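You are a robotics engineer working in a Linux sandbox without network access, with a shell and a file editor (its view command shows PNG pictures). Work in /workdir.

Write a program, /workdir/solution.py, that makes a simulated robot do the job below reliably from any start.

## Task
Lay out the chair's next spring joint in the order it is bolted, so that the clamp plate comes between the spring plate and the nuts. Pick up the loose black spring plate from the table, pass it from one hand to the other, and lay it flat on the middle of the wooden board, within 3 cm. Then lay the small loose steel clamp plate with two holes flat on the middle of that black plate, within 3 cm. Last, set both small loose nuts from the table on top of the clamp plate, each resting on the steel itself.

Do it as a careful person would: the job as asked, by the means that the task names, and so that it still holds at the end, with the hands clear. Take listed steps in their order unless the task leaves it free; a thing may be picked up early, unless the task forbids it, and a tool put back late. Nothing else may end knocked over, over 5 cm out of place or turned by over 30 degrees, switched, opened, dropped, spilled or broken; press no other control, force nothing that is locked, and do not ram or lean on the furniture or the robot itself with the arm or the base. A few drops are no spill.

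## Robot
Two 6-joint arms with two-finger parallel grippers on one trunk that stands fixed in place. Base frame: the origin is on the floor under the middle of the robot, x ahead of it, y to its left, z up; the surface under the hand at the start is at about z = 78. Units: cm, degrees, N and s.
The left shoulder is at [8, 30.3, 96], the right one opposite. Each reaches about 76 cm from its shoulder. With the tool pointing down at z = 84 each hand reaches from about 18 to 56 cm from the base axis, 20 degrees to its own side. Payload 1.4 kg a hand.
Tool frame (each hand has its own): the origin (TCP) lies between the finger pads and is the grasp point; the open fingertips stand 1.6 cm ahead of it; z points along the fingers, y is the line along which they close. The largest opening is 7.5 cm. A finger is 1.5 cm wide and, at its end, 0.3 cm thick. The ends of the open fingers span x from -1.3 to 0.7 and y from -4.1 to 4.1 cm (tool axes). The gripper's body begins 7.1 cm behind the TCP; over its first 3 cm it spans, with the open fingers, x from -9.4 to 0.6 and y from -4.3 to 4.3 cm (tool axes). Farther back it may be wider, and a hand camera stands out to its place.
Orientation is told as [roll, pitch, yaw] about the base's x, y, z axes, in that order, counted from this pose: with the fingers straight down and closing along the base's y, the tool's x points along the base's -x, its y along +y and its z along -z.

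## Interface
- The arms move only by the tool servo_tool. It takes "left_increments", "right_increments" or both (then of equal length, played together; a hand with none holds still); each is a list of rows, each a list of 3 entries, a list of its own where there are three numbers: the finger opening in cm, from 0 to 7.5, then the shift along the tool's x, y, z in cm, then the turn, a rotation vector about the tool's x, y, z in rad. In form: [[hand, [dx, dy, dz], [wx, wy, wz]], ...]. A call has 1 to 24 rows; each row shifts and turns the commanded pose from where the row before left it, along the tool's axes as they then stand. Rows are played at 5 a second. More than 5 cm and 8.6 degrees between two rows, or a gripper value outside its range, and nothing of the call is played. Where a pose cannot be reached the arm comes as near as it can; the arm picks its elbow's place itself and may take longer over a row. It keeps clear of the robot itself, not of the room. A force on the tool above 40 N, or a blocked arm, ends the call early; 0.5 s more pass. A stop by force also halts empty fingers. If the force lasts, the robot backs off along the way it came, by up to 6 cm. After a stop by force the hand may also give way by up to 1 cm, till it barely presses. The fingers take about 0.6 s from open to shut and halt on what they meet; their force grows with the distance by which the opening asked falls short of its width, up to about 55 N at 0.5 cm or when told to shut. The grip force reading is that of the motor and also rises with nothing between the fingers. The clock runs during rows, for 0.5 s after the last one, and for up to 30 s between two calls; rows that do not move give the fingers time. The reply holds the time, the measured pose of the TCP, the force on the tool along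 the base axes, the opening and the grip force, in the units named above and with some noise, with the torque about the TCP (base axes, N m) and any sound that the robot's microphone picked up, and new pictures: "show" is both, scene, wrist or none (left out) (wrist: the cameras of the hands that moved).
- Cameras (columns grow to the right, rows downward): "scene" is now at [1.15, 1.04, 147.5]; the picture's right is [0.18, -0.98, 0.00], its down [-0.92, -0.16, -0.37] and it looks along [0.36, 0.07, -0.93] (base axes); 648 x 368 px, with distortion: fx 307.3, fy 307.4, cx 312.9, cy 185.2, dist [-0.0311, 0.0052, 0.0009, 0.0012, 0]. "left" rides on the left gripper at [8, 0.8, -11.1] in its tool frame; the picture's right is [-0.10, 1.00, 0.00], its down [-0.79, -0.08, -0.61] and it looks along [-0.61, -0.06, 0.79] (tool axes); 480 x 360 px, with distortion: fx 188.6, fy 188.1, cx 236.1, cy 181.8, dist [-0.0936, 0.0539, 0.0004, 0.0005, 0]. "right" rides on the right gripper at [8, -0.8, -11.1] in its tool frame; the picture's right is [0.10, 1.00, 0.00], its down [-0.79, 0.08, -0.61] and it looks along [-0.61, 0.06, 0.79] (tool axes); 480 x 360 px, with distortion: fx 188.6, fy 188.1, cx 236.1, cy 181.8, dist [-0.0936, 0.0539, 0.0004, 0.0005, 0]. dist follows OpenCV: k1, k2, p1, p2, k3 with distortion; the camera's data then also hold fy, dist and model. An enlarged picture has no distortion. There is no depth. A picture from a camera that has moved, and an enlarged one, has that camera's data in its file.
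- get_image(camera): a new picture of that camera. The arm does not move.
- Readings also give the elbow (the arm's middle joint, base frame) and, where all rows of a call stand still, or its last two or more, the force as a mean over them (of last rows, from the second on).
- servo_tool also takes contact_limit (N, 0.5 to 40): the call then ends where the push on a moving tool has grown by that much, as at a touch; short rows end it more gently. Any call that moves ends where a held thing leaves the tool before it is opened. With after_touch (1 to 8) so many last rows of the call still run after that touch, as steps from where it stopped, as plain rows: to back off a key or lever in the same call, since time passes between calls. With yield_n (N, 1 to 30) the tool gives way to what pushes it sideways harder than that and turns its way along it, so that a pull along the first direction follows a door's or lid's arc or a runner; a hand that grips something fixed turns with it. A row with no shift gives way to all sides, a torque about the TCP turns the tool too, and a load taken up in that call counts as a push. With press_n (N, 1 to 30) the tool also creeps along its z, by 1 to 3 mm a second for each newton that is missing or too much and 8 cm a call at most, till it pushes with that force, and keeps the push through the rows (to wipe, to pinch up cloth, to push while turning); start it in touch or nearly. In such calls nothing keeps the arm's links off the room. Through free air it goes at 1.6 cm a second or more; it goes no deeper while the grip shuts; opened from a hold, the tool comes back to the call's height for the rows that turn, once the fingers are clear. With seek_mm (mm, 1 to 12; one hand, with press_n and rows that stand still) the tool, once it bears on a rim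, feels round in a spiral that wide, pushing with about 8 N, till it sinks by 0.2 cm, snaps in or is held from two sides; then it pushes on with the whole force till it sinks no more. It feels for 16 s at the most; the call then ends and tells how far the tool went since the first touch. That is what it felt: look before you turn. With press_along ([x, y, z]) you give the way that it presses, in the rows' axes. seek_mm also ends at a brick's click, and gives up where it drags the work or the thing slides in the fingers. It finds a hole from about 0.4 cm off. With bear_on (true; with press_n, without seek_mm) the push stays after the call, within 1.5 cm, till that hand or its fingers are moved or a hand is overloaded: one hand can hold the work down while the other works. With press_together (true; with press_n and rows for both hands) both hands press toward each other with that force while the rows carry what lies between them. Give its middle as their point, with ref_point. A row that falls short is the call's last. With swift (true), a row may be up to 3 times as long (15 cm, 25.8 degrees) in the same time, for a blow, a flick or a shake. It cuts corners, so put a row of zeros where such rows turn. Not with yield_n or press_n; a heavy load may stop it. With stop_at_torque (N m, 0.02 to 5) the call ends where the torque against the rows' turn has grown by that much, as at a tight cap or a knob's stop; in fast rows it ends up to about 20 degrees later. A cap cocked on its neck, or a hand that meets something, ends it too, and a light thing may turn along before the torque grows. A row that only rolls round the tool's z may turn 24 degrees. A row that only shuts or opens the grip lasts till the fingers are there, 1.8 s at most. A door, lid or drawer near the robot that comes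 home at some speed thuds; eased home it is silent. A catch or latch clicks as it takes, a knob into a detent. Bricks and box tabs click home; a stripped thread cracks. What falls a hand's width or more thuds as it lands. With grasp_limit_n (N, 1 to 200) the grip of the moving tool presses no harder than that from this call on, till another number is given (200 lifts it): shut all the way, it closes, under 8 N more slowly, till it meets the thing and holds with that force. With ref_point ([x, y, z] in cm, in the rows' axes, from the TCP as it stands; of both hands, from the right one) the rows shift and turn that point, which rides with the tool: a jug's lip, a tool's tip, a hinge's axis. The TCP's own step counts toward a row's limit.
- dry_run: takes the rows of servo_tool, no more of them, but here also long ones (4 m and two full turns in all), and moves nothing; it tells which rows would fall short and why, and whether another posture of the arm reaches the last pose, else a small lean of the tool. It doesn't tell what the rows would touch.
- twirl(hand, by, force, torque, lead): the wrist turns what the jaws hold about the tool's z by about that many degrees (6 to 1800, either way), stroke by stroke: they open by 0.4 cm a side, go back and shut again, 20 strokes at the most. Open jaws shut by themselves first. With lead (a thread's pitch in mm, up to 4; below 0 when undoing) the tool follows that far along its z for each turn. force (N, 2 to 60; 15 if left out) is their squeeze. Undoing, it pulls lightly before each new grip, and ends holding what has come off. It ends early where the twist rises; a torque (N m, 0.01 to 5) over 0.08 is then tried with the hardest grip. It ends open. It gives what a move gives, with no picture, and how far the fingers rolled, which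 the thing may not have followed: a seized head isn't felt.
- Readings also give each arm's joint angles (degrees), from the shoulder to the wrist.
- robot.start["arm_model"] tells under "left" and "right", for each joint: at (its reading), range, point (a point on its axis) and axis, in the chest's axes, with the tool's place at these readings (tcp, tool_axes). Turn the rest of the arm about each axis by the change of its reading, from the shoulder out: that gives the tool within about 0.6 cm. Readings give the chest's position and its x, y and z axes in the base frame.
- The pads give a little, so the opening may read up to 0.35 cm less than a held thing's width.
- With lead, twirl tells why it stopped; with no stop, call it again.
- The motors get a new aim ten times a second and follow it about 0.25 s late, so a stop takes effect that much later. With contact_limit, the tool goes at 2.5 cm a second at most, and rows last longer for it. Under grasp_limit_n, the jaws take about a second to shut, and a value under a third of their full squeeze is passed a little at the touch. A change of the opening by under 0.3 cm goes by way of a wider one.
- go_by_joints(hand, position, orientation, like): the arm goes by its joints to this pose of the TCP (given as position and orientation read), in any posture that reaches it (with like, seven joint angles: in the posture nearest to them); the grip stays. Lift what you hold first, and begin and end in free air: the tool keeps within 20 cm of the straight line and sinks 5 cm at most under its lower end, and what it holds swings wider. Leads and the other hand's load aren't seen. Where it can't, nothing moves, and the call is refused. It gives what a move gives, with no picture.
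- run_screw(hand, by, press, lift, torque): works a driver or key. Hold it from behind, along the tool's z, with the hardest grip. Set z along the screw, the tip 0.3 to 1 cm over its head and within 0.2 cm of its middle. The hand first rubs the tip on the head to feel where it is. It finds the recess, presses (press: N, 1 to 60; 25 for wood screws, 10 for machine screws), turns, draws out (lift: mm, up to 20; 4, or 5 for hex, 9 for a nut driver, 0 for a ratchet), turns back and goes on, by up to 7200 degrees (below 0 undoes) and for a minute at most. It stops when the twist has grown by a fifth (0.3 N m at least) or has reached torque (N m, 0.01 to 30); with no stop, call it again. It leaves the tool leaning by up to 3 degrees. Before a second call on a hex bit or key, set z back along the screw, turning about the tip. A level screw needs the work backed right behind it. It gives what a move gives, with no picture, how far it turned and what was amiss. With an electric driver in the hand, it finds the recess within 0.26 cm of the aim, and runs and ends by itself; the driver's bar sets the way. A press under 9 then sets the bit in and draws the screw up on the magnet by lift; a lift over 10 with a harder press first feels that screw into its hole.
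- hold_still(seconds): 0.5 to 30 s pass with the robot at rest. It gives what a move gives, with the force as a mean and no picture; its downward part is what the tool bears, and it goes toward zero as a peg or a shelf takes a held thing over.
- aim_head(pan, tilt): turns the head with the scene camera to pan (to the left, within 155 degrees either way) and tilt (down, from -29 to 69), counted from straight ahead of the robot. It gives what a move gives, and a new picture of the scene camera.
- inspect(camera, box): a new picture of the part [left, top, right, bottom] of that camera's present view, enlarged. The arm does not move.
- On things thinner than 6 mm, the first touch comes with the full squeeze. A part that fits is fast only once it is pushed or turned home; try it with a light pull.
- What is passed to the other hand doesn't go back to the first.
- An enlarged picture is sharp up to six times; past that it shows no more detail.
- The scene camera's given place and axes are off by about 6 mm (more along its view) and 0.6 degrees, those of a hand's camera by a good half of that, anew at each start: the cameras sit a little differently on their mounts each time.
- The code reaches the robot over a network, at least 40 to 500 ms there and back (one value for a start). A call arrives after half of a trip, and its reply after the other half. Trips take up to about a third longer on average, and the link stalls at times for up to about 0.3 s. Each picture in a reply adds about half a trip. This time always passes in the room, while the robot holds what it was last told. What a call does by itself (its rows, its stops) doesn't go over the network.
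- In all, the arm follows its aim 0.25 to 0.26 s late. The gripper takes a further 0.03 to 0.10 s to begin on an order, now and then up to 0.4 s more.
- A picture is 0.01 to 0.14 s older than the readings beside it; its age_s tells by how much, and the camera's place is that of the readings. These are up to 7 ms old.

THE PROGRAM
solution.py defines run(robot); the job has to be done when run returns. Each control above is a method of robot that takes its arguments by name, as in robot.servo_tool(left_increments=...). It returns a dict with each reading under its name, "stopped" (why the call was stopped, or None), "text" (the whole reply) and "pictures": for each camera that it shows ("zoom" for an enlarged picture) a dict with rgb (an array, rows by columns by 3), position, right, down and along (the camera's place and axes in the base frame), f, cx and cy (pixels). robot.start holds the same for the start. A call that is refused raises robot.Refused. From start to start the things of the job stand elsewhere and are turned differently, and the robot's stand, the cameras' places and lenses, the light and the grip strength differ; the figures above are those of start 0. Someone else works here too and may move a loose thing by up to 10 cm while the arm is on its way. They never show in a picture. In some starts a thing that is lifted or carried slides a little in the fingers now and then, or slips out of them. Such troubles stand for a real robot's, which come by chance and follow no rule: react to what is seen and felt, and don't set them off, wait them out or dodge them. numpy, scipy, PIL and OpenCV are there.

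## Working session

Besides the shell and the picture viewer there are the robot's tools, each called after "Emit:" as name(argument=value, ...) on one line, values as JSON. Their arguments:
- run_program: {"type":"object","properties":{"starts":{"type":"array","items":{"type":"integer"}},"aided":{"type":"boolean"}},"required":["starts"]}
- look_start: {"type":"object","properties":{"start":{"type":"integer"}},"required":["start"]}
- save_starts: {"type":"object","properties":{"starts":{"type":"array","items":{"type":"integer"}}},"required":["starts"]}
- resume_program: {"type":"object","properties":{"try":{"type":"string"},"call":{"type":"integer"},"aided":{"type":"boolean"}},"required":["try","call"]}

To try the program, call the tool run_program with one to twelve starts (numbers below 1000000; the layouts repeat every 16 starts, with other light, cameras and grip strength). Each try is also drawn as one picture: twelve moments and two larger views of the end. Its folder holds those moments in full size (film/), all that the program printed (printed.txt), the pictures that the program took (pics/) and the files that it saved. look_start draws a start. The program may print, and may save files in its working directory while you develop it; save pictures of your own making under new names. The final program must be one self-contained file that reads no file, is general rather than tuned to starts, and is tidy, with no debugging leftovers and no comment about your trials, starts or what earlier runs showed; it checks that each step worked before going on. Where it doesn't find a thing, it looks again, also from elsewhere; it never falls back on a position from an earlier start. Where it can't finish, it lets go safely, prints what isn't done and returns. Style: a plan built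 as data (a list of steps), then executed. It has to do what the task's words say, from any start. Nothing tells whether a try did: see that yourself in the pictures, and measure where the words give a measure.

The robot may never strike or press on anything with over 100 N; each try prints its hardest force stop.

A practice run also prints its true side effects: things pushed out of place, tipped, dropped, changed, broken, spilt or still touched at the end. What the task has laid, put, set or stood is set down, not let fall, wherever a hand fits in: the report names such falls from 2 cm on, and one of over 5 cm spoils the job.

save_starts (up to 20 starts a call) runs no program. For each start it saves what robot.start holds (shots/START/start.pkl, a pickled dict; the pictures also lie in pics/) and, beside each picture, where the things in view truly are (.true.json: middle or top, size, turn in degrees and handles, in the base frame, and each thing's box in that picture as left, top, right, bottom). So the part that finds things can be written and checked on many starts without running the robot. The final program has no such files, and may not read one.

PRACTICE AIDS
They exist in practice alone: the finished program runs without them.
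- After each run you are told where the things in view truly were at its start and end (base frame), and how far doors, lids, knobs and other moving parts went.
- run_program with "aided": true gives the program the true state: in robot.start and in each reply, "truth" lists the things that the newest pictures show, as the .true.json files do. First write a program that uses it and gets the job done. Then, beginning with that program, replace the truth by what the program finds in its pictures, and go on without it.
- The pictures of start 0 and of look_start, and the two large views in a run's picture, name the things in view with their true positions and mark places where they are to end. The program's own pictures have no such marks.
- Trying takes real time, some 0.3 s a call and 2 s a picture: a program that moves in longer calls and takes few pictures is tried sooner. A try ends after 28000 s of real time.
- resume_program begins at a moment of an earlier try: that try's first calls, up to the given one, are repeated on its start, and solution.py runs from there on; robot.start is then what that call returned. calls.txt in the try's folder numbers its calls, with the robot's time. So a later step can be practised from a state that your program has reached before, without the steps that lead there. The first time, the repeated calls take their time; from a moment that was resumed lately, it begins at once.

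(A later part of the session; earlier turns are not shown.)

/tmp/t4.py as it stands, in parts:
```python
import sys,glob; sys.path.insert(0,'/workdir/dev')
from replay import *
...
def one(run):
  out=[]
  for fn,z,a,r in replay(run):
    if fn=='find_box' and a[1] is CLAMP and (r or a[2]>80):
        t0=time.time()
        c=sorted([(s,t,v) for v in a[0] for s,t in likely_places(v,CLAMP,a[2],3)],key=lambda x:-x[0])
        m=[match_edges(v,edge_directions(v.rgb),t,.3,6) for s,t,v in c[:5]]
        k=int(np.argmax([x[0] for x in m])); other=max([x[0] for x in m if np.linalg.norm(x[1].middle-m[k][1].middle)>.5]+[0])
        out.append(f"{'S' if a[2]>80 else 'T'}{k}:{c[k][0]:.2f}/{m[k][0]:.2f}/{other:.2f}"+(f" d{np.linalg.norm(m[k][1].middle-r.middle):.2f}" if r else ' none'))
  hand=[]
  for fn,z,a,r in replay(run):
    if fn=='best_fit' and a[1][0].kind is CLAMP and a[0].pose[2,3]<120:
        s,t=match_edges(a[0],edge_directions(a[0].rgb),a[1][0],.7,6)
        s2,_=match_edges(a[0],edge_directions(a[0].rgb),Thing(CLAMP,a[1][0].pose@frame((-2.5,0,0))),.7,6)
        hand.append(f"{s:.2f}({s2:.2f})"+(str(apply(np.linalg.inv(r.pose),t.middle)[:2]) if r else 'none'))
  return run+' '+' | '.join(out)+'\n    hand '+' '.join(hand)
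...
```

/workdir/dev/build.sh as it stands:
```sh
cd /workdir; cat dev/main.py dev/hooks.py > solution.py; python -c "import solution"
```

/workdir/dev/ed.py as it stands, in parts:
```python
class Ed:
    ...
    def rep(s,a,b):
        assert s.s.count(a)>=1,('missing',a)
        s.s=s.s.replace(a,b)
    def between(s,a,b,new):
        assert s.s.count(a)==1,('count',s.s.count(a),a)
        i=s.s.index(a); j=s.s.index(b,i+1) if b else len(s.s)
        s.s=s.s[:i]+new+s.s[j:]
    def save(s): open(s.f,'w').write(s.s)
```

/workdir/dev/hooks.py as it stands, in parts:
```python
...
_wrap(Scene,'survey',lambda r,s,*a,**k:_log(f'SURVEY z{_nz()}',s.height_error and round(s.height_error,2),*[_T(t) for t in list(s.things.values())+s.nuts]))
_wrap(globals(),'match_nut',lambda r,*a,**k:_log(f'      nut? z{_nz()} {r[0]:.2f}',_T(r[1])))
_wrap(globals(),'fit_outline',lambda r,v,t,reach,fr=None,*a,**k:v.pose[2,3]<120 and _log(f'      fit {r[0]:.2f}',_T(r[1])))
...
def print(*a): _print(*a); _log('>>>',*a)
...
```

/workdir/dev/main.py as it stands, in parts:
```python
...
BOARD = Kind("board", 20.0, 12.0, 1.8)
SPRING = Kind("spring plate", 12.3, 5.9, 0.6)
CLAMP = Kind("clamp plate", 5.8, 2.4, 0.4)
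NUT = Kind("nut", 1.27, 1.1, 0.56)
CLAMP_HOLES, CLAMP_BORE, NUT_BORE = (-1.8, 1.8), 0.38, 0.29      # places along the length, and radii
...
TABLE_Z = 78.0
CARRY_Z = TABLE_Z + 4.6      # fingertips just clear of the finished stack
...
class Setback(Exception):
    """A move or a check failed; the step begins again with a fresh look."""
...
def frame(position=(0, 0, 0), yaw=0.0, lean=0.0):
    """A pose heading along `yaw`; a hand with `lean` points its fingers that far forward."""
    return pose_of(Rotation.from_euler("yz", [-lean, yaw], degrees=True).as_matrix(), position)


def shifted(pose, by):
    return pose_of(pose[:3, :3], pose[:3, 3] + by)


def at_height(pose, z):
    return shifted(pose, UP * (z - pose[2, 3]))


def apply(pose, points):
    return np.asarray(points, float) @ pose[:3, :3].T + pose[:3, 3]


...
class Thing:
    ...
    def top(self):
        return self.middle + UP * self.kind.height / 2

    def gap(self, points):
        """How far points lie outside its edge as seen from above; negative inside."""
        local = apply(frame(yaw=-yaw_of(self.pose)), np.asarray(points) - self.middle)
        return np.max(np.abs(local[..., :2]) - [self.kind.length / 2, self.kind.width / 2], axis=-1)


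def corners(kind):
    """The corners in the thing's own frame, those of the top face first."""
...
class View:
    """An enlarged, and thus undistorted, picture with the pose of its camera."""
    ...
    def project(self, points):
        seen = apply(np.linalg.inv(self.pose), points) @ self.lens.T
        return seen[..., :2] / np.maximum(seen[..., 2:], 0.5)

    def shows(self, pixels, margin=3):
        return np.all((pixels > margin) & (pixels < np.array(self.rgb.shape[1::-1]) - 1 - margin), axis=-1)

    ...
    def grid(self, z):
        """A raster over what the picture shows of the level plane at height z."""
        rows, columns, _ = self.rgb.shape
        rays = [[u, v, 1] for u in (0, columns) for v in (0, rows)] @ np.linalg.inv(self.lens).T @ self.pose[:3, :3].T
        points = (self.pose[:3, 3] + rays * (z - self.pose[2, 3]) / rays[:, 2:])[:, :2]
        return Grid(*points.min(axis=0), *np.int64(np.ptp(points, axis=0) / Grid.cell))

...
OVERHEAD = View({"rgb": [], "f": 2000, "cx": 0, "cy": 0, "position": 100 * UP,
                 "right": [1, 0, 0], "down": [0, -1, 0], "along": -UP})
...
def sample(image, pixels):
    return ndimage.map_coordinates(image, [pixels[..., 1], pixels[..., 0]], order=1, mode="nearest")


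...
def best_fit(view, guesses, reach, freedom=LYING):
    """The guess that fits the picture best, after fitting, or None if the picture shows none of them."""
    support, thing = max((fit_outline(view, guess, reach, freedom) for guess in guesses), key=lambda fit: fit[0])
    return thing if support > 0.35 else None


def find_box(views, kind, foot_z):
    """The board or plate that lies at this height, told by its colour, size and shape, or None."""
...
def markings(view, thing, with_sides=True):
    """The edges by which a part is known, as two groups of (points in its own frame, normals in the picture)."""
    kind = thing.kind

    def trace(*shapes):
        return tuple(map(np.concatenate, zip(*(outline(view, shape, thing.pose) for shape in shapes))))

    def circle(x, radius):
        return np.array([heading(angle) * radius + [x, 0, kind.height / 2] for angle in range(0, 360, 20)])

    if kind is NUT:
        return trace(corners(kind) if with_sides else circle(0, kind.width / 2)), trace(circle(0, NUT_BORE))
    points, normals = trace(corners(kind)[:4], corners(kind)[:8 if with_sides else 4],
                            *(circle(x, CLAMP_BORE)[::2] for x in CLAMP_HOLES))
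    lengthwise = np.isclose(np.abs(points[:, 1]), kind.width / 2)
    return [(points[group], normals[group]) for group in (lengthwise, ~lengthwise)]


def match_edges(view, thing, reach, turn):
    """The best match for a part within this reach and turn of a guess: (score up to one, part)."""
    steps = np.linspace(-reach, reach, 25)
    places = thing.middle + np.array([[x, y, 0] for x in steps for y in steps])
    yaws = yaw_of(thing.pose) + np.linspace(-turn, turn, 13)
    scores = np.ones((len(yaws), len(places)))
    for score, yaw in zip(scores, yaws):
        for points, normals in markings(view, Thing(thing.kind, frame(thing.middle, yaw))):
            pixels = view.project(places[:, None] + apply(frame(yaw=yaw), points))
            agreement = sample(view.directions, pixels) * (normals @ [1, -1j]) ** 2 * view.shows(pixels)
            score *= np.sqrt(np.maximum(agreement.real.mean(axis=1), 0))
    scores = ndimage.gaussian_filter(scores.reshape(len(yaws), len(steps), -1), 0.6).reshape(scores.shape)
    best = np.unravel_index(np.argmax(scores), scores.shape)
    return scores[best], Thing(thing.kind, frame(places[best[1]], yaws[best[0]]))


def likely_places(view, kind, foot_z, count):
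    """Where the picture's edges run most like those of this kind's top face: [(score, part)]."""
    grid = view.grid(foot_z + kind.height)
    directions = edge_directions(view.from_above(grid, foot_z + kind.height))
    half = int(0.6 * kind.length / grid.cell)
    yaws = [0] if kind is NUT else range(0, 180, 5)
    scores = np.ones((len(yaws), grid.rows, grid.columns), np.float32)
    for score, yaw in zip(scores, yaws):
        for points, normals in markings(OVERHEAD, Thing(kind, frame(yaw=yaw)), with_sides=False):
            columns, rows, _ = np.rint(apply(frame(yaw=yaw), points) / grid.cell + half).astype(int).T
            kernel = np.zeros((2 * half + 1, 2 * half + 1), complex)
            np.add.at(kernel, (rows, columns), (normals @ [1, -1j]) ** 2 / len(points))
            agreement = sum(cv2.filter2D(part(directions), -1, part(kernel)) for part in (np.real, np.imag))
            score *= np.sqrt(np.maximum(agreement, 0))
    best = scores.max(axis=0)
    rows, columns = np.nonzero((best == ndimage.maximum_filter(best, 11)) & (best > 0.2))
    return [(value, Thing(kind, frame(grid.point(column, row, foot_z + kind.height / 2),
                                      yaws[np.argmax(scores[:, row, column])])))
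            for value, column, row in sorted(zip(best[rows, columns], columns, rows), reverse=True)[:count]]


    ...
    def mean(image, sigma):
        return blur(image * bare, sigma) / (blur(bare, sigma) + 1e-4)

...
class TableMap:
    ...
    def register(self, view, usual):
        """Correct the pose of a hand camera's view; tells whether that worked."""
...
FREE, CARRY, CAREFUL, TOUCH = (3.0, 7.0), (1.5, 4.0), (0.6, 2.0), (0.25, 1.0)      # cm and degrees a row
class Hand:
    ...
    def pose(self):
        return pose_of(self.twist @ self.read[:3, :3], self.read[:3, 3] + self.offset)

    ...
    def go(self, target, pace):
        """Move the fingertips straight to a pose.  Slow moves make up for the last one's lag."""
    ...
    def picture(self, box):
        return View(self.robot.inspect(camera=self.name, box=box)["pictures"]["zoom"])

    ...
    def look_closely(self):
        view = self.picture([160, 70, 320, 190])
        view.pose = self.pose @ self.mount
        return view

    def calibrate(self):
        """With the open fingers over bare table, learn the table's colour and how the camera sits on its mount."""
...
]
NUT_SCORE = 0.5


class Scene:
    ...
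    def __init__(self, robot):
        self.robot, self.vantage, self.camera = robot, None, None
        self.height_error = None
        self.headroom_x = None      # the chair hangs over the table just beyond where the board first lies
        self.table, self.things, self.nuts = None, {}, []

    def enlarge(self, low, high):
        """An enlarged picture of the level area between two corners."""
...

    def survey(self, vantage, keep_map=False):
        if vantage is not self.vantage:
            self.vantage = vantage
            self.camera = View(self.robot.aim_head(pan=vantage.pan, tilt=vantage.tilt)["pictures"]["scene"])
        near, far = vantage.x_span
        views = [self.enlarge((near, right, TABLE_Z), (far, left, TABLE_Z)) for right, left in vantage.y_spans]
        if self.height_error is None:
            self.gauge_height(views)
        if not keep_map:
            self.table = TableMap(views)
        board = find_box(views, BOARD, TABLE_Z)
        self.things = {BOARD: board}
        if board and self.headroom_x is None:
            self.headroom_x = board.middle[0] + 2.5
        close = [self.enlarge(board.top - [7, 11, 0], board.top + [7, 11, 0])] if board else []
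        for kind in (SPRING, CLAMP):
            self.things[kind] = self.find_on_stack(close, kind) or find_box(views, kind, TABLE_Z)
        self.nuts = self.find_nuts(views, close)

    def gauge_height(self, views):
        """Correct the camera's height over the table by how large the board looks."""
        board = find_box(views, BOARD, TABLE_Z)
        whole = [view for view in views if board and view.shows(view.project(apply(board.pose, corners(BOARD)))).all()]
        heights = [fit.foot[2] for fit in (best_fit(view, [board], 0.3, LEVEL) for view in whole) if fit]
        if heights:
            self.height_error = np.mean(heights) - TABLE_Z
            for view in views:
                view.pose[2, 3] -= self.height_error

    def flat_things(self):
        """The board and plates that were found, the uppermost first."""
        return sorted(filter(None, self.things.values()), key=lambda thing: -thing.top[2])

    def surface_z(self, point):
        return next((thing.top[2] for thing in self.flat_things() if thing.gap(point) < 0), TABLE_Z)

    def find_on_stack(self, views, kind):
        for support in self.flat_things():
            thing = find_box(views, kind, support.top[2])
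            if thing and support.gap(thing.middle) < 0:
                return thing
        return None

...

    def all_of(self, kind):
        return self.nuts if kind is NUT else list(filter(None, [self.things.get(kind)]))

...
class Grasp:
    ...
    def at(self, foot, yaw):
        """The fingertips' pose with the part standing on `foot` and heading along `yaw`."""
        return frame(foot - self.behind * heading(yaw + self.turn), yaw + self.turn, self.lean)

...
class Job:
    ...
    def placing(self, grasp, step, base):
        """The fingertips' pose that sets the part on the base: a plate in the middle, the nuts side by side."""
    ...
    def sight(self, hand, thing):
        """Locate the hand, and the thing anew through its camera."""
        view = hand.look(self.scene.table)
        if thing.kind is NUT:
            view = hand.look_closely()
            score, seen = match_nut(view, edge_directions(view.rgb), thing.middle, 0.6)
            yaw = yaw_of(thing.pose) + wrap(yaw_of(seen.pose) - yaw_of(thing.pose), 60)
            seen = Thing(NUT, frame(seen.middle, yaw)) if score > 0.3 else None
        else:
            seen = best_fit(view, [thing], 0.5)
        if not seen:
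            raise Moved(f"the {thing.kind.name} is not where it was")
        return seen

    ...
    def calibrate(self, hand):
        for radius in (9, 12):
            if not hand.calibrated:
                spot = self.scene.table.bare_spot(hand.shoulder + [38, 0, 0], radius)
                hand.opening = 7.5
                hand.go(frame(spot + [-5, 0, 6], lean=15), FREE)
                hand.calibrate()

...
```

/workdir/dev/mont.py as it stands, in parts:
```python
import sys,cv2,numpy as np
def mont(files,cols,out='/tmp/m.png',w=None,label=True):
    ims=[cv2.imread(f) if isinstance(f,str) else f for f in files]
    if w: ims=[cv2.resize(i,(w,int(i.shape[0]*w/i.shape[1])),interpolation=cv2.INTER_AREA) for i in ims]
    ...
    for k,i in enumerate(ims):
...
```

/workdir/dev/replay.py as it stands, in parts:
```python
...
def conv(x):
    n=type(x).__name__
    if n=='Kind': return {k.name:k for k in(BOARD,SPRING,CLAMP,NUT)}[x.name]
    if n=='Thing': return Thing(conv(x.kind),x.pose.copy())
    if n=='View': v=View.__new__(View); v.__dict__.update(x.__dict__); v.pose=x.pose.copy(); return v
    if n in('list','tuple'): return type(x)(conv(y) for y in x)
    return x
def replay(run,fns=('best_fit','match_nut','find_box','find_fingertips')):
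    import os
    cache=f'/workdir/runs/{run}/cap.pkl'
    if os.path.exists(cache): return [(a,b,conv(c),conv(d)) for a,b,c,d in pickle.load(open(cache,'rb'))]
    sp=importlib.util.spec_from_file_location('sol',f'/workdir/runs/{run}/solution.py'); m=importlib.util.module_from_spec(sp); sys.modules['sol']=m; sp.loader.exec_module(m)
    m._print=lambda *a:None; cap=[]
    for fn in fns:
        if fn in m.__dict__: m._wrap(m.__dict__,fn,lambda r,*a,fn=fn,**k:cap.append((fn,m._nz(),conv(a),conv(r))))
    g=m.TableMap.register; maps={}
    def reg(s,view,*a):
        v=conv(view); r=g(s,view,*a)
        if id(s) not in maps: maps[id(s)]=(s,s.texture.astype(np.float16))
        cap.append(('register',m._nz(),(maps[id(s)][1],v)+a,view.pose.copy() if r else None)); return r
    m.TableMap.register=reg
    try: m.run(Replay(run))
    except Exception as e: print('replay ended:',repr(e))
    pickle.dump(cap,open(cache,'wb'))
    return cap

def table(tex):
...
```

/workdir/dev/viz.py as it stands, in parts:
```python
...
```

```bash
cd /workdir && cat > /tmp/e1.py <<'E'
import sys; sys.path.insert(0,'/workdir/dev')
from ed import Ed
e=Ed()
e.rep('''    return [(points[group], normals[group]) for group in (lengthwise, ~lengthwise)]
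''','''    quarter = np.where(lengthwise, points[:, 1] > 0, 2 + (points[:, 0] > 0))
    return [(points[quarter == k], normals[quarter == k]) for k in range(4)]
''')
e.rep("as two groups of","in groups of")
e.between("    scores = np.ones((len(yaws), len(places)))","    scores = ndimage.gaussian_filter",'''
    def agreement(yaw, points, normals):
        pixels = view.project(places[:, None] + apply(frame(yaw=yaw), points))
        return np.mean((sample(view.directions, pixels) * (normals @ [1, -1j]) ** 2).real * view.shows(pixels), axis=1)

    scores = np.array([joint([agreement(yaw, *group) for group in markings(view, Thing(thing.kind, frame(thing.middle, yaw)))])
                       for yaw in yaws])
''')
e.between("    scores = np.ones((len(yaws), grid.rows","    best = scores.max(axis=0)",'''
    def agreement(yaw, points, normals):
        columns, rows, _ = np.rint(apply(frame(yaw=yaw), points) / grid.cell + half).astype(int).T
        kernel = np.zeros((2 * half + 1, 2 * half + 1), complex)
        np.add.at(kernel, (rows, columns), (normals @ [1, -1j]) ** 2 / len(points))
        return sum(cv2.filter2D(part(directions), -1, part(kernel)) for part in (np.real, np.imag))

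    scores = np.array([joint([agreement(yaw, *group) for group in markings(OVERHEAD, Thing(kind, frame(yaw=yaw)), False)])
                       for yaw in yaws])
''')
e.rep('''def match_edges(''','''def joint(agreements):
    """One score for several groups of edges; it is high only if all of them show."""
    return np.prod(np.maximum(agreements, 0.05), axis=0) ** (1 / len(agreements))


def match_edges(''')
e.save()
E
cat dev/ed.py; python /tmp/e1.py; sed -n '/^def joint/,/^# ---/p' dev/main.py; sed -i 's/edge_directions(v.rgb),//; s/edge_directions(a\[0\].rgb),//' /tmp/t4.py; python /tmp/t4.py
```

```text
class Ed:
    def __init__(s,f='/workdir/dev/main.py'): s.f=f; s.s=open(f).read()
    def rep(s,a,b):
        assert s.s.count(a)>=1,('missing',a)
        s.s=s.s.replace(a,b)
    def between(s,a,b,new):
        assert s.s.count(a)==1,('count',s.s.count(a),a)
        i=s.s.index(a); j=s.s.index(b,i+1) if b else len(s.s)
        s.s=s.s[:i]+new+s.s[j:]
    def save(s): open(s.f,'w').write(s.s)
def joint(agreements):
    """One score for several groups of edges; it is high only if all of them show."""
    return np.prod(np.maximum(agreements, 0.05), axis=0) ** (1 / len(agreements))


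def match_edges(view, thing, reach, turn):
    """The best match for a part within this reach and turn of a guess: (score up to one, part)."""
    steps = np.linspace(-reach, reach, 25)
    places = thing.middle + np.array([[x, y, 0] for x in steps for y in steps])
    yaws = yaw_of(thing.pose) + np.linspace(-turn, turn, 13)

    def agreement(yaw, points, normals):
        pixels = view.project(places[:, None] + apply(frame(yaw=yaw), points))
        return np.mean((sample(view.directions, pixels) * (normals @ [1, -1j]) ** 2).real * view.shows(pixels), axis=1)

    scores = np.array([joint([agreement(yaw, *group) for group in markings(view, Thing(thing.kind, frame(thing.middle, yaw)))])
                       for yaw in yaws])
    scores = ndimage.gaussian_filter(scores.reshape(len(yaws), len(steps), -1), 0.6).reshape(scores.shape)
    best = np.unravel_index(np.argmax(scores), scores.shape)
    return scores[best], Thing(thing.kind, frame(places[best[1]], yaws[best[0]]))


def likely_places(view, kind, foot_z, count):
    """Where the picture's edges run most like those of this kind's top face: [(score, part)]."""
    grid = view.grid(foot_z + kind.height)
    directions = edge_directions(view.from_above(grid, foot_z + kind.height))
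    half = int(0.6 * kind.length / grid.cell)
    yaws = [0] if kind is NUT else range(0, 180, 5)

    def agreement(yaw, points, normals):
        columns, rows, _ = np.rint(apply(frame(yaw=yaw), points) / grid.cell + half).astype(int).T
        kernel = np.zeros((2 * half + 1, 2 * half + 1), complex)
        np.add.at(kernel, (rows, columns), (normals @ [1, -1j]) ** 2 / len(points))
        return sum(cv2.filter2D(part(directions), -1, part(kernel)) for part in (np.real, np.imag))

    scores = np.array([joint([agreement(yaw, *group) for group in markings(OVERHEAD, Thing(kind, frame(yaw=yaw)), False)])
                       for yaw in yaws])
    best = scores.max(axis=0)
    rows, columns = np.nonzero((best == ndimage.maximum_filter(best, 11)) & (best > 0.2))
    return [(value, Thing(kind, frame(grid.point(column, row, foot_z + kind.height / 2),
                                      yaws[np.argmax(scores[:, row, column])])))
            for value, column, row in sorted(zip(best[rows, columns], columns, rows), reverse=True)[:count]]


# ---------------------------------------------------------------- finding a hand
008_start0 T0:0.83/0.83/0.42 d0.04 | S0:0.45/0.40/0.37 none | T0:0.83/0.83/0.44 d0.06 | S0:0.98/0.80/0.52 d0.07 | S0:0.95/0.76/0.48 none | S0:0.94/0.78/0.47 d0.09 | S0:0.87/0.69/0.51 none | S0:0.86/0.69/0.51 d0.09
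    hand 0.80(0.18)[-0.08  0.03] 0.79(0.18)[-0.12  0.05] 0.75(0.18)[-0.2  -0.02] 0.59(0.34)[-0.19  0.  ] 0.60(0.31)[-0.13 -0.02] 0.83(0.24)[0.01 0.01] 0.79(0.23)[0.   0.01]
008_start3 T1:0.82/0.85/0.22 d0.06 | T1:0.78/0.83/0.39 d0.02 | T0:0.88/0.88/0.40 d0.09 | S2:0.43/0.40/0.26 none | T0:0.87/0.86/0.40 d0.06 | S0:0.89/0.79/0.39 d0.07 | S0:0.88/0.73/0.29 d0.06 | S0:0.85/0.74/0.40 d0.09
    hand 0.74(0.16)[-0.12  0.  ] 0.72(0.22)[-0.15  0.02] 0.72(0.24)[-0.16  0.05] 0.64(0.31)[-0.29 -0.01] 0.60(0.32)[-0.04 -0.02] 0.83(0.44)[ 0.01 -0.03] 0.81(0.41)[0.   0.01]
010_start1 T1:0.79/0.81/0.44 d0.02 | S0:0.43/0.40/0.38 none | T1:0.79/0.81/0.43 d0.01 | S0:0.97/0.78/0.41 d0.04 | S0:0.93/0.71/0.40 d0.04 | S0:0.93/0.73/0.40 d0.04
    hand 0.81(0.18)[-0.1   0.03] 0.80(0.20)[-0.16  0.  ] 0.72(0.22)[-0.18 -0.01] 0.53(0.33)[ 0.04 -0.03] 0.51(0.35)[-0.77 -0.05] 0.77(0.49)[ 0.02 -0.02] 0.76(0.27)[-0.01  0.  ]
010_start2 T0:0.77/0.78/0.30 d0.04 | T0:0.87/0.85/0.42 d0.09 | S0:0.47/0.40/0.40 none | T0:0.78/0.81/0.45 d0.08 | S0:0.90/0.75/0.40 none | S0:0.90/0.75/0.41 none | S0:0.90/0.76/0.41 none
    hand 0.77(0.20)[-0.04  0.03] 0.76(0.21)[-0.34  0.02] 0.74(0.30)[-0.6  0. ]
010_start4 T0:0.85/0.83/0.31 d0.02 | S1:0.43/0.41/0.37 none | T1:0.84/0.85/0.31 d0.05 | S0:0.98/0.83/0.41 d0.03 | S0:0.95/0.78/0.41 d0.02 | S0:0.90/0.72/0.41 d0.04
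    hand 0.79(0.16)[-0.09  0.03] 0.80(0.18)[-0.18  0.02] 0.76(0.18)[-0.19 -0.01] 0.54(0.21)[-0.08  0.03] 0.59(0.33)[0.01 0.  ] 0.77(0.46)[-0.01  0.02] 0.73(0.47)[0.01 0.03]
010_start5 T1:0.85/0.89/0.44 d0.04 | S1:0.44/0.40/0.36 none | T1:0.84/0.88/0.42 d0.04 | S0:0.98/0.79/0.40 d0.02 | S0:0.96/0.74/0.40 d0.01 | S0:0.95/0.71/0.40 d0.02
    hand 0.81(0.17)[-0.07  0.03] 0.79(0.18)[-0.17  0.  ] 0.73(0.17)[-0.19 -0.  ] 0.53(0.37)[-0.71 -0.  ] 0.61(0.30)[-0.01 -0.02] 0.77(0.44)[-0.05  0.02] 0.56(0.36)[-0.01  0.  ]
010_start6 T0:0.89/0.87/0.22 d0.04 | S0:0.44/0.40/0.37 none | T0:0.89/0.87/0.22 d0.04 | S0:0.97/0.83/0.40 d0.02 | S0:0.96/0.83/0.40 d0.02 | S0:0.96/0.80/0.40 d0.02
    hand 0.80(0.17)[-0.1   0.03] 0.80(0.18)[-0.17  0.01] 0.70(0.19)[-0.17  0.05] 0.51(0.29)[-0.37 -0.01] 0.56(0.23)[-0.23  0.02] 0.73(0.38)[0.02 0.01] 0.67(0.43)[0.01 0.03]
010_start8 T0:0.82/0.81/0.14 d0.02 | S1:0.44/0.40/0.37 none | T0:0.82/0.81/0.44 d0.04 | S0:0.97/0.80/0.40 d0.02 | S0:0.97/0.79/0.40 d0.02 | S0:0.93/0.72/0.40 d0.02 | S0:0.92/0.70/0.41 d0.02
    hand 0.80(0.17)[-0.09  0.  ] 0.75(0.18)[-0.11  0.05] 0.70(0.19)[-0.19 -0.01] 0.47(0.31)[0.49 0.01] 0.45(0.27)[ 0.73 -0.01] 0.72(0.27)[0.03 0.01] 0.72(0.31)[-0.   -0.01]
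```

```bash
cd /workdir && cat > /tmp/t7.py <<'E'
import sys,glob; sys.path.insert(0,'/workdir/dev')
from replay import *
ims=[]
for run,ks in (('010_start1',(2,4,6)),('010_start8',(2,3,4))):
  H=[(z,a,r) for fn,z,a,r in replay(run) if fn=='best_fit' and a[1][0].kind is CLAMP and a[0].pose[2,3]<120]
  for k in ks:
    z,a,r=H[k]; v=a[0]
    s,t=match_edges(v,a[1][0],.7,6)
    im=np.clip(v.rgb[...,::-1],0,255).astype(np.uint8).copy()
    for th,col in ((t,(0,255,0)),(a[1][0],(0,0,255))):
      for pts,n in markings(v,th):
        for p in v.project(apply(th.pose,pts)): cv2.circle(im,tuple(int(round(x)) for x in p),0,col,-1)
    c=v.project(t.middle).astype(int); print(run,z,s,t.middle,a[1][0].middle,r.middle,v.rgb.shape)
    ims.append(cv2.resize(im[max(0,c[1]-100):c[1]+100,c[0]-110:c[0]+110],(550,500),interpolation=cv2.INTER_CUBIC))
mont(ims,3)
E
python /tmp/t7.py
```

```text
010_start1 23 0.7168328664673657 [34.32 20.63 78.2 ] [34.32 20.75 78.2 ] [34.31 20.82 78.2 ] (358, 480, 3)
010_start1 38 0.5115823208536461 [41.17  2.72 80.6 ] [40.76  3.36 80.6 ] [40.75  3.36 80.6 ] (358, 480, 3)
010_start1 51 0.7583527414661724 [40.76  3.39 80.6 ] [40.76  3.39 80.6 ] [40.76  3.4  80.6 ] (358, 480, 3)
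010_start8 23 0.7003966445203282 [32.49 21.37 78.2 ] [32.49 21.49 78.2 ] [32.48 21.56 78.2 ] (358, 480, 3)
010_start8 46 0.4722461527292843 [39.44  3.9  80.6 ] [39.79  3.2  80.6 ] [39.7   3.48 80.6 ] (358, 480, 3)
010_start8 47 0.4473915073539132 [39.35  4.12 80.6 ] [39.7   3.48 80.6 ] [39.71  3.48 80.6 ] (358, 480, 3)
```

View /tmp/m.png

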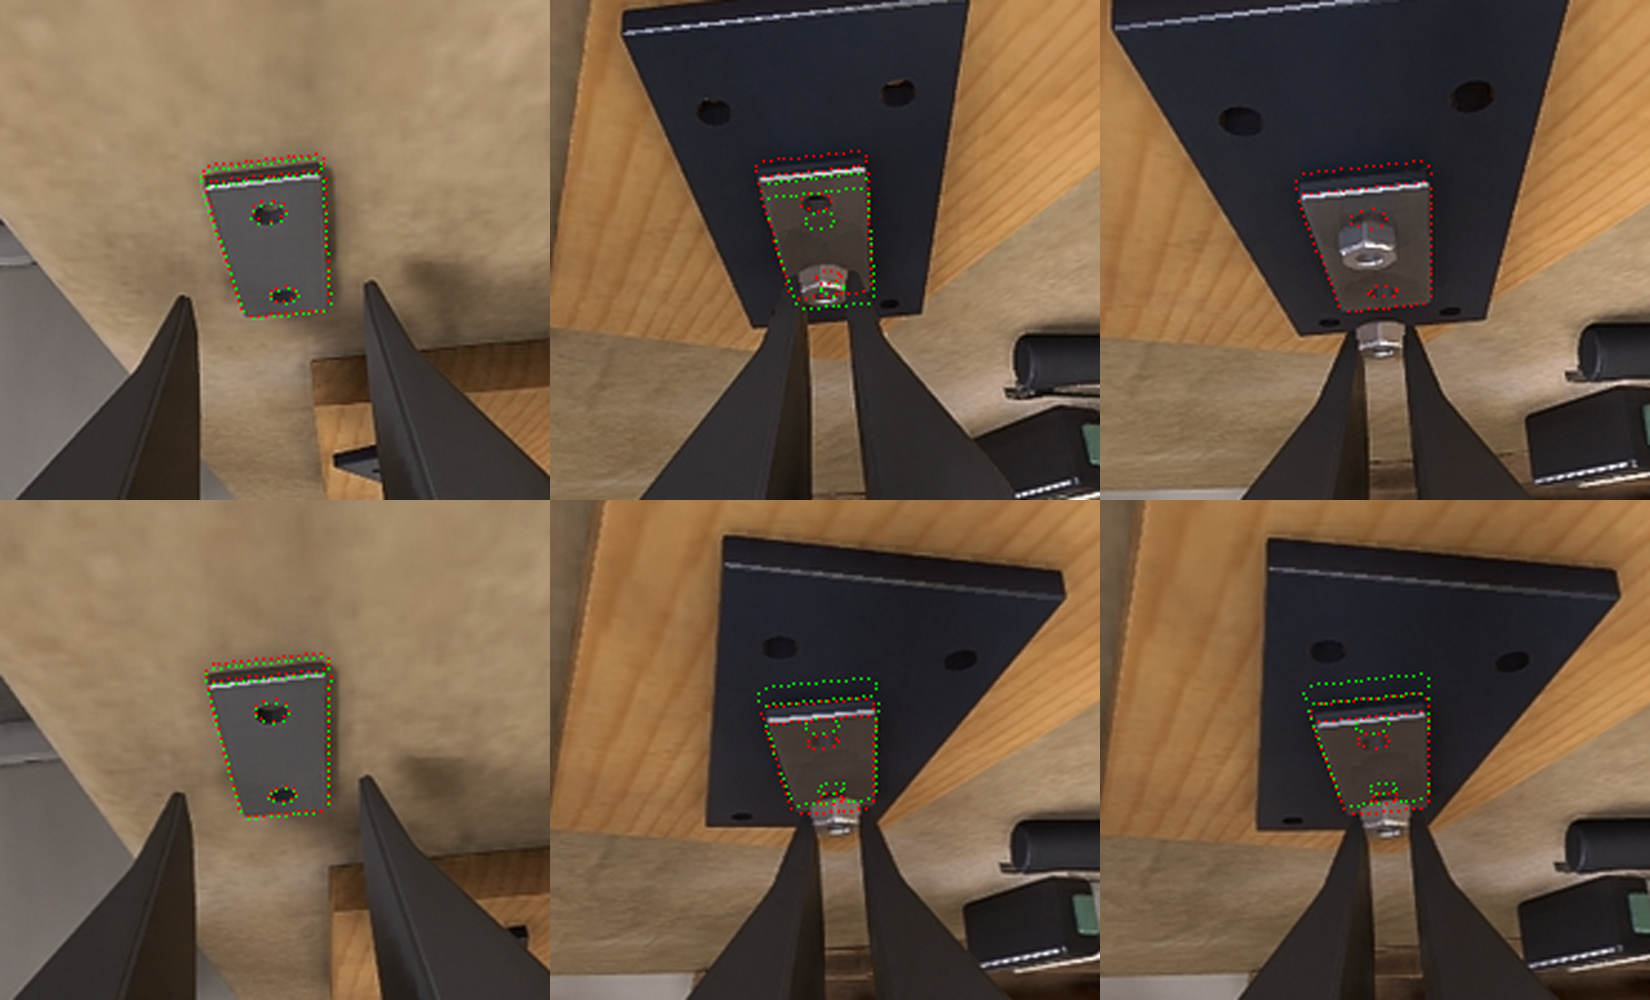

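```bash
cd /workdir && cat > /tmp/e1.py <<'E'
import sys; sys.path.insert(0,'/workdir/dev')
from ed import Ed
e=Ed()
e.between("    scores = np.array([joint([agreement(yaw, *group) for group in markings(view,","def likely_places",'''    scores = np.array([[agreement(yaw, *group) for group in markings(view, Thing(thing.kind, frame(thing.middle, yaw)))]
                       for yaw in yaws])
    smooth = ndimage.gaussian_filter(scores.mean(axis=1).reshape(len(yaws), len(steps), -1), 0.6)
    yaw, place = divmod(np.argmax(smooth), len(places))
    return joint(scores[yaw, :, place]), Thing(thing.kind, frame(places[place], yaws[yaw]))


''')
e.rep('''    points, normals = trace(corners(kind)[:4], corners(kind)[:8 if with_sides else 4],
                            *(circle(x, CLAMP_BORE)[::2] for x in CLAMP_HOLES))
''','''    points, normals = trace(corners(kind)[:4], *(circle(x, CLAMP_BORE)[::2] for x in CLAMP_HOLES))
''')
e.save()
E
python /tmp/e1.py; python /tmp/t4.py; python /tmp/t6.py | awk '{print}' | grep -o "F \[([^)]*)" | sort | tail -3;  python /tmp/t6.py | grep -o "T .*F" | grep -o "(\.[0-9]*" | sort | head -3
```

```text
008_start0 T0:0.85/0.86/0.43 d0.05 | S0:0.45/0.39/0.32 none | T0:0.85/0.86/0.44 d0.02 | S0:0.98/0.90/0.42 d0.07 | S0:0.93/0.82/0.40 none | S0:0.92/0.84/0.41 d0.09 | S0:0.82/0.71/0.53 none | S0:0.83/0.72/0.54 d0.09
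    hand 0.86(0.17)[-0.08  0.03] 0.89(0.18)[-0.12  0.05] 0.84(0.19)[-0.2  -0.02] 0.60(0.29)[-0.08  0.  ] 0.72(0.26)[-0.07 -0.02] 0.94(0.22)[0.01 0.01] 0.93(0.36)[0.   0.01]
008_start3 T0:0.86/0.87/0.21 d0.03 | T0:0.85/0.87/0.38 d0.05 | T0:0.88/0.89/0.38 d0.08 | S1:0.43/0.38/0.25 none | T0:0.88/0.88/0.44 d0.02 | S0:0.90/0.85/0.38 d0.07 | S0:0.86/0.76/0.39 d0.08 | S0:0.83/0.76/0.38 d0.09
    hand 0.78(0.15)[-0.12  0.  ] 0.79(0.20)[-0.15  0.02] 0.81(0.23)[-0.16  0.05] 0.68(0.25)[-0.29 -0.01] 0.69(0.38)[-0.04 -0.02] 0.91(0.47)[-0.05 -0.02] 0.90(0.48)[0.   0.01]
010_start1 T1:0.81/0.85/0.44 d0.07 | S0:0.42/0.38/0.38 none | T1:0.81/0.85/0.42 d0.06 | S0:0.97/0.90/0.39 d0.04 | S0:0.89/0.81/0.39 d0.04 | S0:0.90/0.83/0.43 d0.04
    hand 0.86(0.17)[-0.1   0.03] 0.88(0.18)[-0.11  0.  ] 0.81(0.21)[-0.18 -0.01] 0.59(0.31)[-0.01 -0.  ] 0.45(0.31)[-0.14 -0.01] 0.85(0.46)[-0.03  0.01] 0.84(0.19)[-0.01  0.  ]
010_start2 T0:0.79/0.82/0.25 d0.06 | T0:0.88/0.90/0.43 d0.09 | S1:0.41/0.37/0.33 none | T0:0.80/0.83/0.42 d0.02 | S0:0.89/0.90/0.47 none | S0:0.89/0.90/0.48 none | S0:0.89/0.90/0.46 none
    hand 0.88(0.17)[-0.04  0.03] 0.87(0.22)[-0.28  0.02] 0.77(0.34)[-0.6  0. ]
010_start4 T0:0.86/0.89/0.26 d0.06 | S0:0.47/0.40/0.39 none | T0:0.87/0.90/0.26 d0.06 | S0:0.97/0.97/0.41 d0.01 | S0:0.93/0.88/0.40 d0.00 | S0:0.84/0.75/0.40 d0.00
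    hand 0.86(0.16)[-0.09  0.03] 0.89(0.18)[-0.12  0.02] 0.84(0.18)[-0.19 -0.01] 0.58(0.20)[-0.05 -0.01] 0.68(0.34)[0.01 0.  ] 0.84(0.39)[-0.01  0.02] 0.81(0.46)[-0.04 -0.01]
010_start5 T1:0.86/0.90/0.44 d0.04 | S1:0.43/0.38/0.32 none | T1:0.86/0.90/0.42 d0.02 | S0:0.98/0.92/0.38 d0.02 | S0:0.95/0.86/0.38 d0.01 | S0:0.92/0.81/0.38 d0.01
    hand 0.88(0.17)[-0.07  0.03] 0.86(0.19)[-0.11  0.  ] 0.82(0.18)[-0.19 -0.  ] 0.45(0.36)[-0.05 -0.  ] 0.69(0.32)[-0.01 -0.02] 0.87(0.45)[-0.05  0.02] 0.69(0.30)[-0.01  0.  ]
010_start6 T0:0.90/0.90/0.21 d0.02 | S0:0.43/0.38/0.32 none | T0:0.90/0.90/0.21 d0.02 | S0:0.96/0.91/0.39 d0.00 | S0:0.96/0.91/0.38 d0.00 | S0:0.95/0.86/0.38 d0.02
    hand 0.87(0.17)[-0.1   0.03] 0.89(0.17)[-0.11  0.01] 0.80(0.20)[-0.17  0.05] 0.44(0.29)[-0.04 -0.  ] 0.60(0.29)[-0.06  0.02] 0.80(0.41)[0.02 0.01] 0.75(0.48)[0.01 0.03]
010_start8 T0:0.83/0.86/0.43 d0.06 | S0:0.44/0.38/0.32 none | T0:0.83/0.86/0.43 d0.06 | S0:0.97/0.93/0.40 d0.02 | S0:0.97/0.93/0.40 d0.02 | S0:0.90/0.81/0.41 d0.02 | S0:0.88/0.81/0.40 d0.01
    hand 0.84(0.17)[-0.09  0.  ] 0.86(0.17)[-0.11  0.05] 0.77(0.19)[-0.14 -0.01] 0.60(0.31)[-0.06 -0.01] 0.56(0.30)[0.   0.01] 0.79(0.24)[-0.05 -0.01] 0.79(0.31)[-0.   -0.01]
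F [(.31 .62 4 22.7)
F [(.32 .5 28 22.7)
F [(.37 .4 22 .3)
(.61
(.61
(.62
```

```bash
cd /workdir && cat > /tmp/e1.py <<'E'
import sys; sys.path.insert(0,'/workdir/dev')
from ed import Ed
e=Ed()
e.rep("NUT_SCORE = 0.5\n","CLOSE_VIEWS = 8\n")
e.rep('''        self.table, self.things, self.nuts = None, {}, []
''','''        self.table, self.things, self.nuts, self.close_views = None, {}, [], []
''')
e.between("        close = [self.enlarge(board.top","    def gauge_height",'''        self.close_views = [self.enlarge_around(board.top)] if board else []
        self.things[SPRING] = self.find_spring_plate(views)
        self.things[CLAMP] = self.find_clamp_plate(views)
        self.nuts = self.find_nuts(views)

''')
e.rep('''    def survey(self, vantage''','''    def enlarge_around(self, point):
        return self.enlarge(point - [7, 11, 0], point + [7, 11, 0])

    def survey(self, vantage''')
e.between("    def find_on_stack","    def all_of",'''    def find_spring_plate(self, views):
        board = self.things[BOARD]
        plate = board and find_box(self.close_views, SPRING, board.top[2])
        return plate if plate and board.gap(plate.middle) < 0 else find_box(views, SPRING, TABLE_Z)

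    def guesses(self, views, kind):
        """Where a steel part may lie, on the stack or on the table, the likeliest first: [(part, view)]."""
        levels = list(product(views, [TABLE_Z])) + list(product(self.close_views[:1], [t.top[2] for t in self.flat_things()]))
        guesses = [(score, part, view) for view, z in levels for score, part in likely_places(view, kind, z)
                   if self.surface_z(part.middle) == z]
        return [guess[1:] for guess in sorted(guesses, key=lambda guess: -guess[0])]

    def find_clamp_plate(self, views):
        matches = [match_edges(view, guess, 0.3, 6) for guess, view in self.guesses(views, CLAMP)[:5]]
        score, plate = max(matches, key=lambda match: match[0], default=(0, None))
        return plate if score > 0.6 else None

    def find_nuts(self, views):
        """Up to two nuts, each confirmed in a close view."""
        nuts = []
        for guess, _ in self.guesses(views, NUT):
            if len(nuts) == 2 or any(nut.gap(guess.middle) < 0.3 for nut in nuts):
                continue
            showing = [view for view in self.close_views if view.shows(view.project(guess.middle), 30)]
            if not showing and len(self.close_views) < CLOSE_VIEWS:
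                showing = [self.enlarge_around(guess.middle)]
                self.close_views += showing
            score, nut = match_edges(showing[0], guess, 0.36, 30) if showing else (0, None)
            if score > 0.47:
                nuts.append(nut)
        return nuts

''')
e.rep("def likely_places(view, kind, foot_z, count):","def likely_places(view, kind, foot_z, count=12):")
e.between("        if thing.kind is NUT:\n            view = hand.look_closely()","        if not seen:",'''        if thing.kind in (BOARD, SPRING):
            seen = best_fit(view, [thing], 0.5)
        else:
            view, turn = (hand.look_closely(), 30) if thing.kind is NUT else (view, 6)
            score, seen = match_edges(view, thing, 0.6, turn)
            seen = seen if score > 0.35 else None
''')
e.save()
E
python /tmp/e1.py; sed -i "s/_wrap(globals(),'match_nut',lambda r,\*a,\*\*k:_log(f'      nut? z/_wrap(globals(),'match_edges',lambda r,v,*a,**k:(v.pose[2,3]<120 or r[0]>.4) and _log(f'      edges z/" dev/hooks.py; sed -i "s/'best_fit','match_nut',/'best_fit','match_nut','match_edges',/; s/v.pose=x.pose.copy(); return v/v.__dict__.pop('directions',0); v.pose=x.pose.copy(); return v/" dev/replay.py; grep -n match_ dev/hooks.py | cut -c1-120; python -m pyflakes dev/main.py; grep -n "look\|setback\|>>>" runs/010_start2/log.txt | cut -c1-170 | sed -n 8,30p
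```

```text
36:_wrap(globals(),'match_edges',lambda r,v,*a,**k:(v.pose[2,3]<120 or r[0]>.4) and _log(f'      edges z{_nz()} {r[0]:.2
57:    z14 l look [45.02  6.98 82.88][ -0.  -45.8 -90.5] off [-0.24  1.09 -0.5 ] [0.9 2.3 1. ]
67:    z15 l look [47.23  8.31 81.16][ -1.9 -42.  -58.9] off [-0.28  1.32 -0.79] [1.2 2.6 0.7]
77:    z21 l look [52.26  3.43 82.22][ -0.  -43.1 -41.8] off [-0.11  1.56 -0.99] [1.8 2.5 0.6]
82:    z22 l look [52.31  2.91 80.44][ -0.2 -42.4 -41.5] off [-0.14  1.6  -1.  ] [1.8 2.4 0.8]
94:>>> lay the clamp plate on the spring plate
98:    z28 l look [42.2  17.76 84.49][  0.6 -41.4 -89.5] off [-0.41  0.66 -0.23] [0.1 2.3 1.1]
103:    z29 l look [42.64 17.98 80.91][  0.5 -40.4 -89.9] off [-0.49  0.5  -0.16] [0.1 2.3 0.8]
108:    z30 l look [42.46 18.66 79.07][  0.6 -40.3 -89.7] off [-0.51  0.38 -0.14] [0.  2.4 0.7]
118:>>>   setback: the left camera doesn't recognise the table
140:>>> not done: lay the clamp plate on the spring plate
141:>>> not done: set the first nut on the clamp plate
142:>>> not done: set the second nut on the clamp plate
python3.13: No module named pyflakes
```

```bash
cd /workdir && python dev/viz.py 010_start2 3 500 21 22 31; ls runs/010_start2/pics | head -3; python - <<'E'
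import sys; sys.path.insert(0,'/workdir/dev')
from replay import *
for run in ('010_start2','010_start1','010_start6'):
  o=[]
  for fn,z,a,r in replay(run):
    if fn=='register':
        v=a[1]; t=table(a[0])
        if r is not None: v.pose=r
        n=len(t.matches(v,a[2],4 if r is not None else 40)[0]); o.append(f'z{z}:{n}'+('' if r is not None else '!'))
  print(run,*o)
E
```

```text
000_left.json
000_left.png
000_right.json
010_start2 z7:221 z8:207 z9:161 z11:38 z12:55 z13:33 z14:32 z15:66 z21:21 z22:22 z28:126 z29:119 z30:102 z31:11!
010_start1 z6:221 z7:191 z8:134 z10:49 z11:63 z12:56 z13:50 z14:71 z15:69 z21:116 z22:105 z23:98 z24:100 z25:96 z31:192 z33:163 z35:147 z37:97 z38:95 z44:174 z46:168 z48:127 z50:104 z51:107
010_start6 z6:182 z7:170 z8:134 z10:38 z11:68 z12:45 z13:41 z14:70 z15:67 z21:112 z22:103 z23:90 z24:96 z25:94 z31:181 z33:161 z35:145 z37:90 z38:84 z44:189 z46:156 z48:115 z50:80 z51:75
```

View /tmp/m.png

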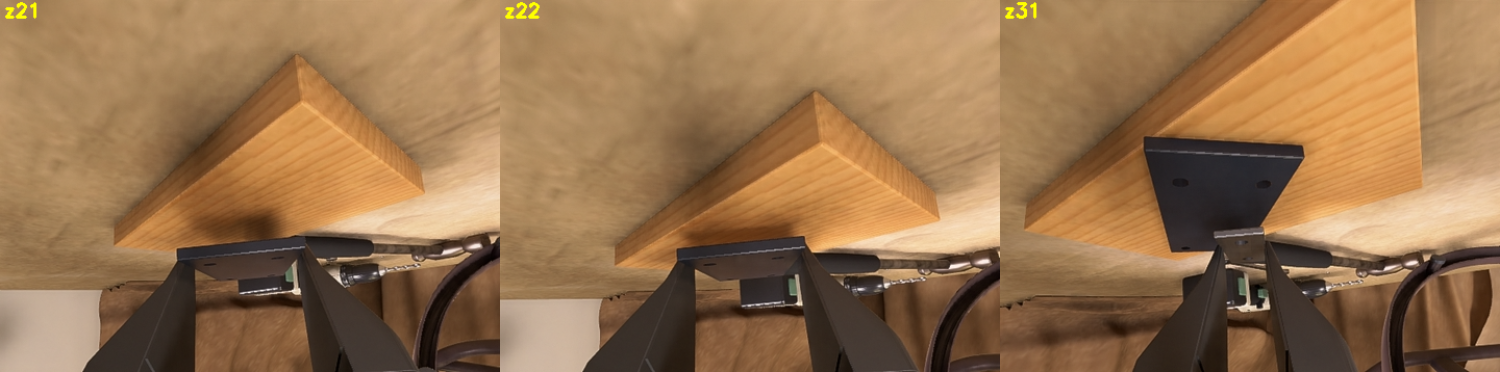

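```bash
cd /workdir && cat > /tmp/e1.py <<'E'
import sys; sys.path.insert(0,'/workdir/dev')
from ed import Ed
e=Ed()
e.between("    def picture(self, box):","    def calibrate(self):",'''    def picture(self, box):
        view = View(self.robot.inspect(camera=self.name, box=box)["pictures"]["zoom"])
        view.pose = self.pose @ self.mount
        return view

    def look(self, table):
        """Take a picture, and a wider one if need be, and learn from it where the hand truly is."""
        for box in ([70, 0, 410, 255], [0, 0, 480, 255]):
            view = self.picture(box)
            if table.register(view, self.table_warmth):
                true = view.pose @ np.linalg.inv(self.mount)
                self.twist, self.offset = true[:3, :3] @ self.read[:3, :3].T, true[:3, 3] - self.read[:3, 3]
                self.last_fix = self.position
                break
        if np.linalg.norm(self.position - self.last_fix) > FIX_RANGE:
            raise Setback(f"the {self.name} camera doesn't recognise the table")
        return view

    def look_closely(self):
        return self.picture([160, 70, 320, 190])

''')
e.rep('''      # cm and degrees a row
''','''      # cm and degrees a row
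FIX_RANGE = 8.0      # how far a hand may go on what its camera last told about its pose
''')
e.rep('''            hand.go(at_height(self.placing(grasp, step, base), CARRY_Z), CARRY)
''','''            self.carry(hand, at_height(self.placing(grasp, step, base), CARRY_Z))
''')
e.rep('''    def lay(self, grasp, step):
''','''    def carry(self, hand, target):
        """Bring a laden hand over the stack, with a look on the way, where more of the table shows."""
        back = hand.position - target[:3, 3]
        if np.linalg.norm(back) > FIX_RANGE:
            hand.go(shifted(target, 6 * back / np.linalg.norm(back)), CARRY)
            with suppress(Setback):
                hand.look(self.scene.table)
        hand.go(target, CARRY)

    def lay(self, grasp, step):
''')
e.save()
E
python /tmp/e1.py; sh dev/build.sh; python -c "import solution"
```

```text
(no output)
```

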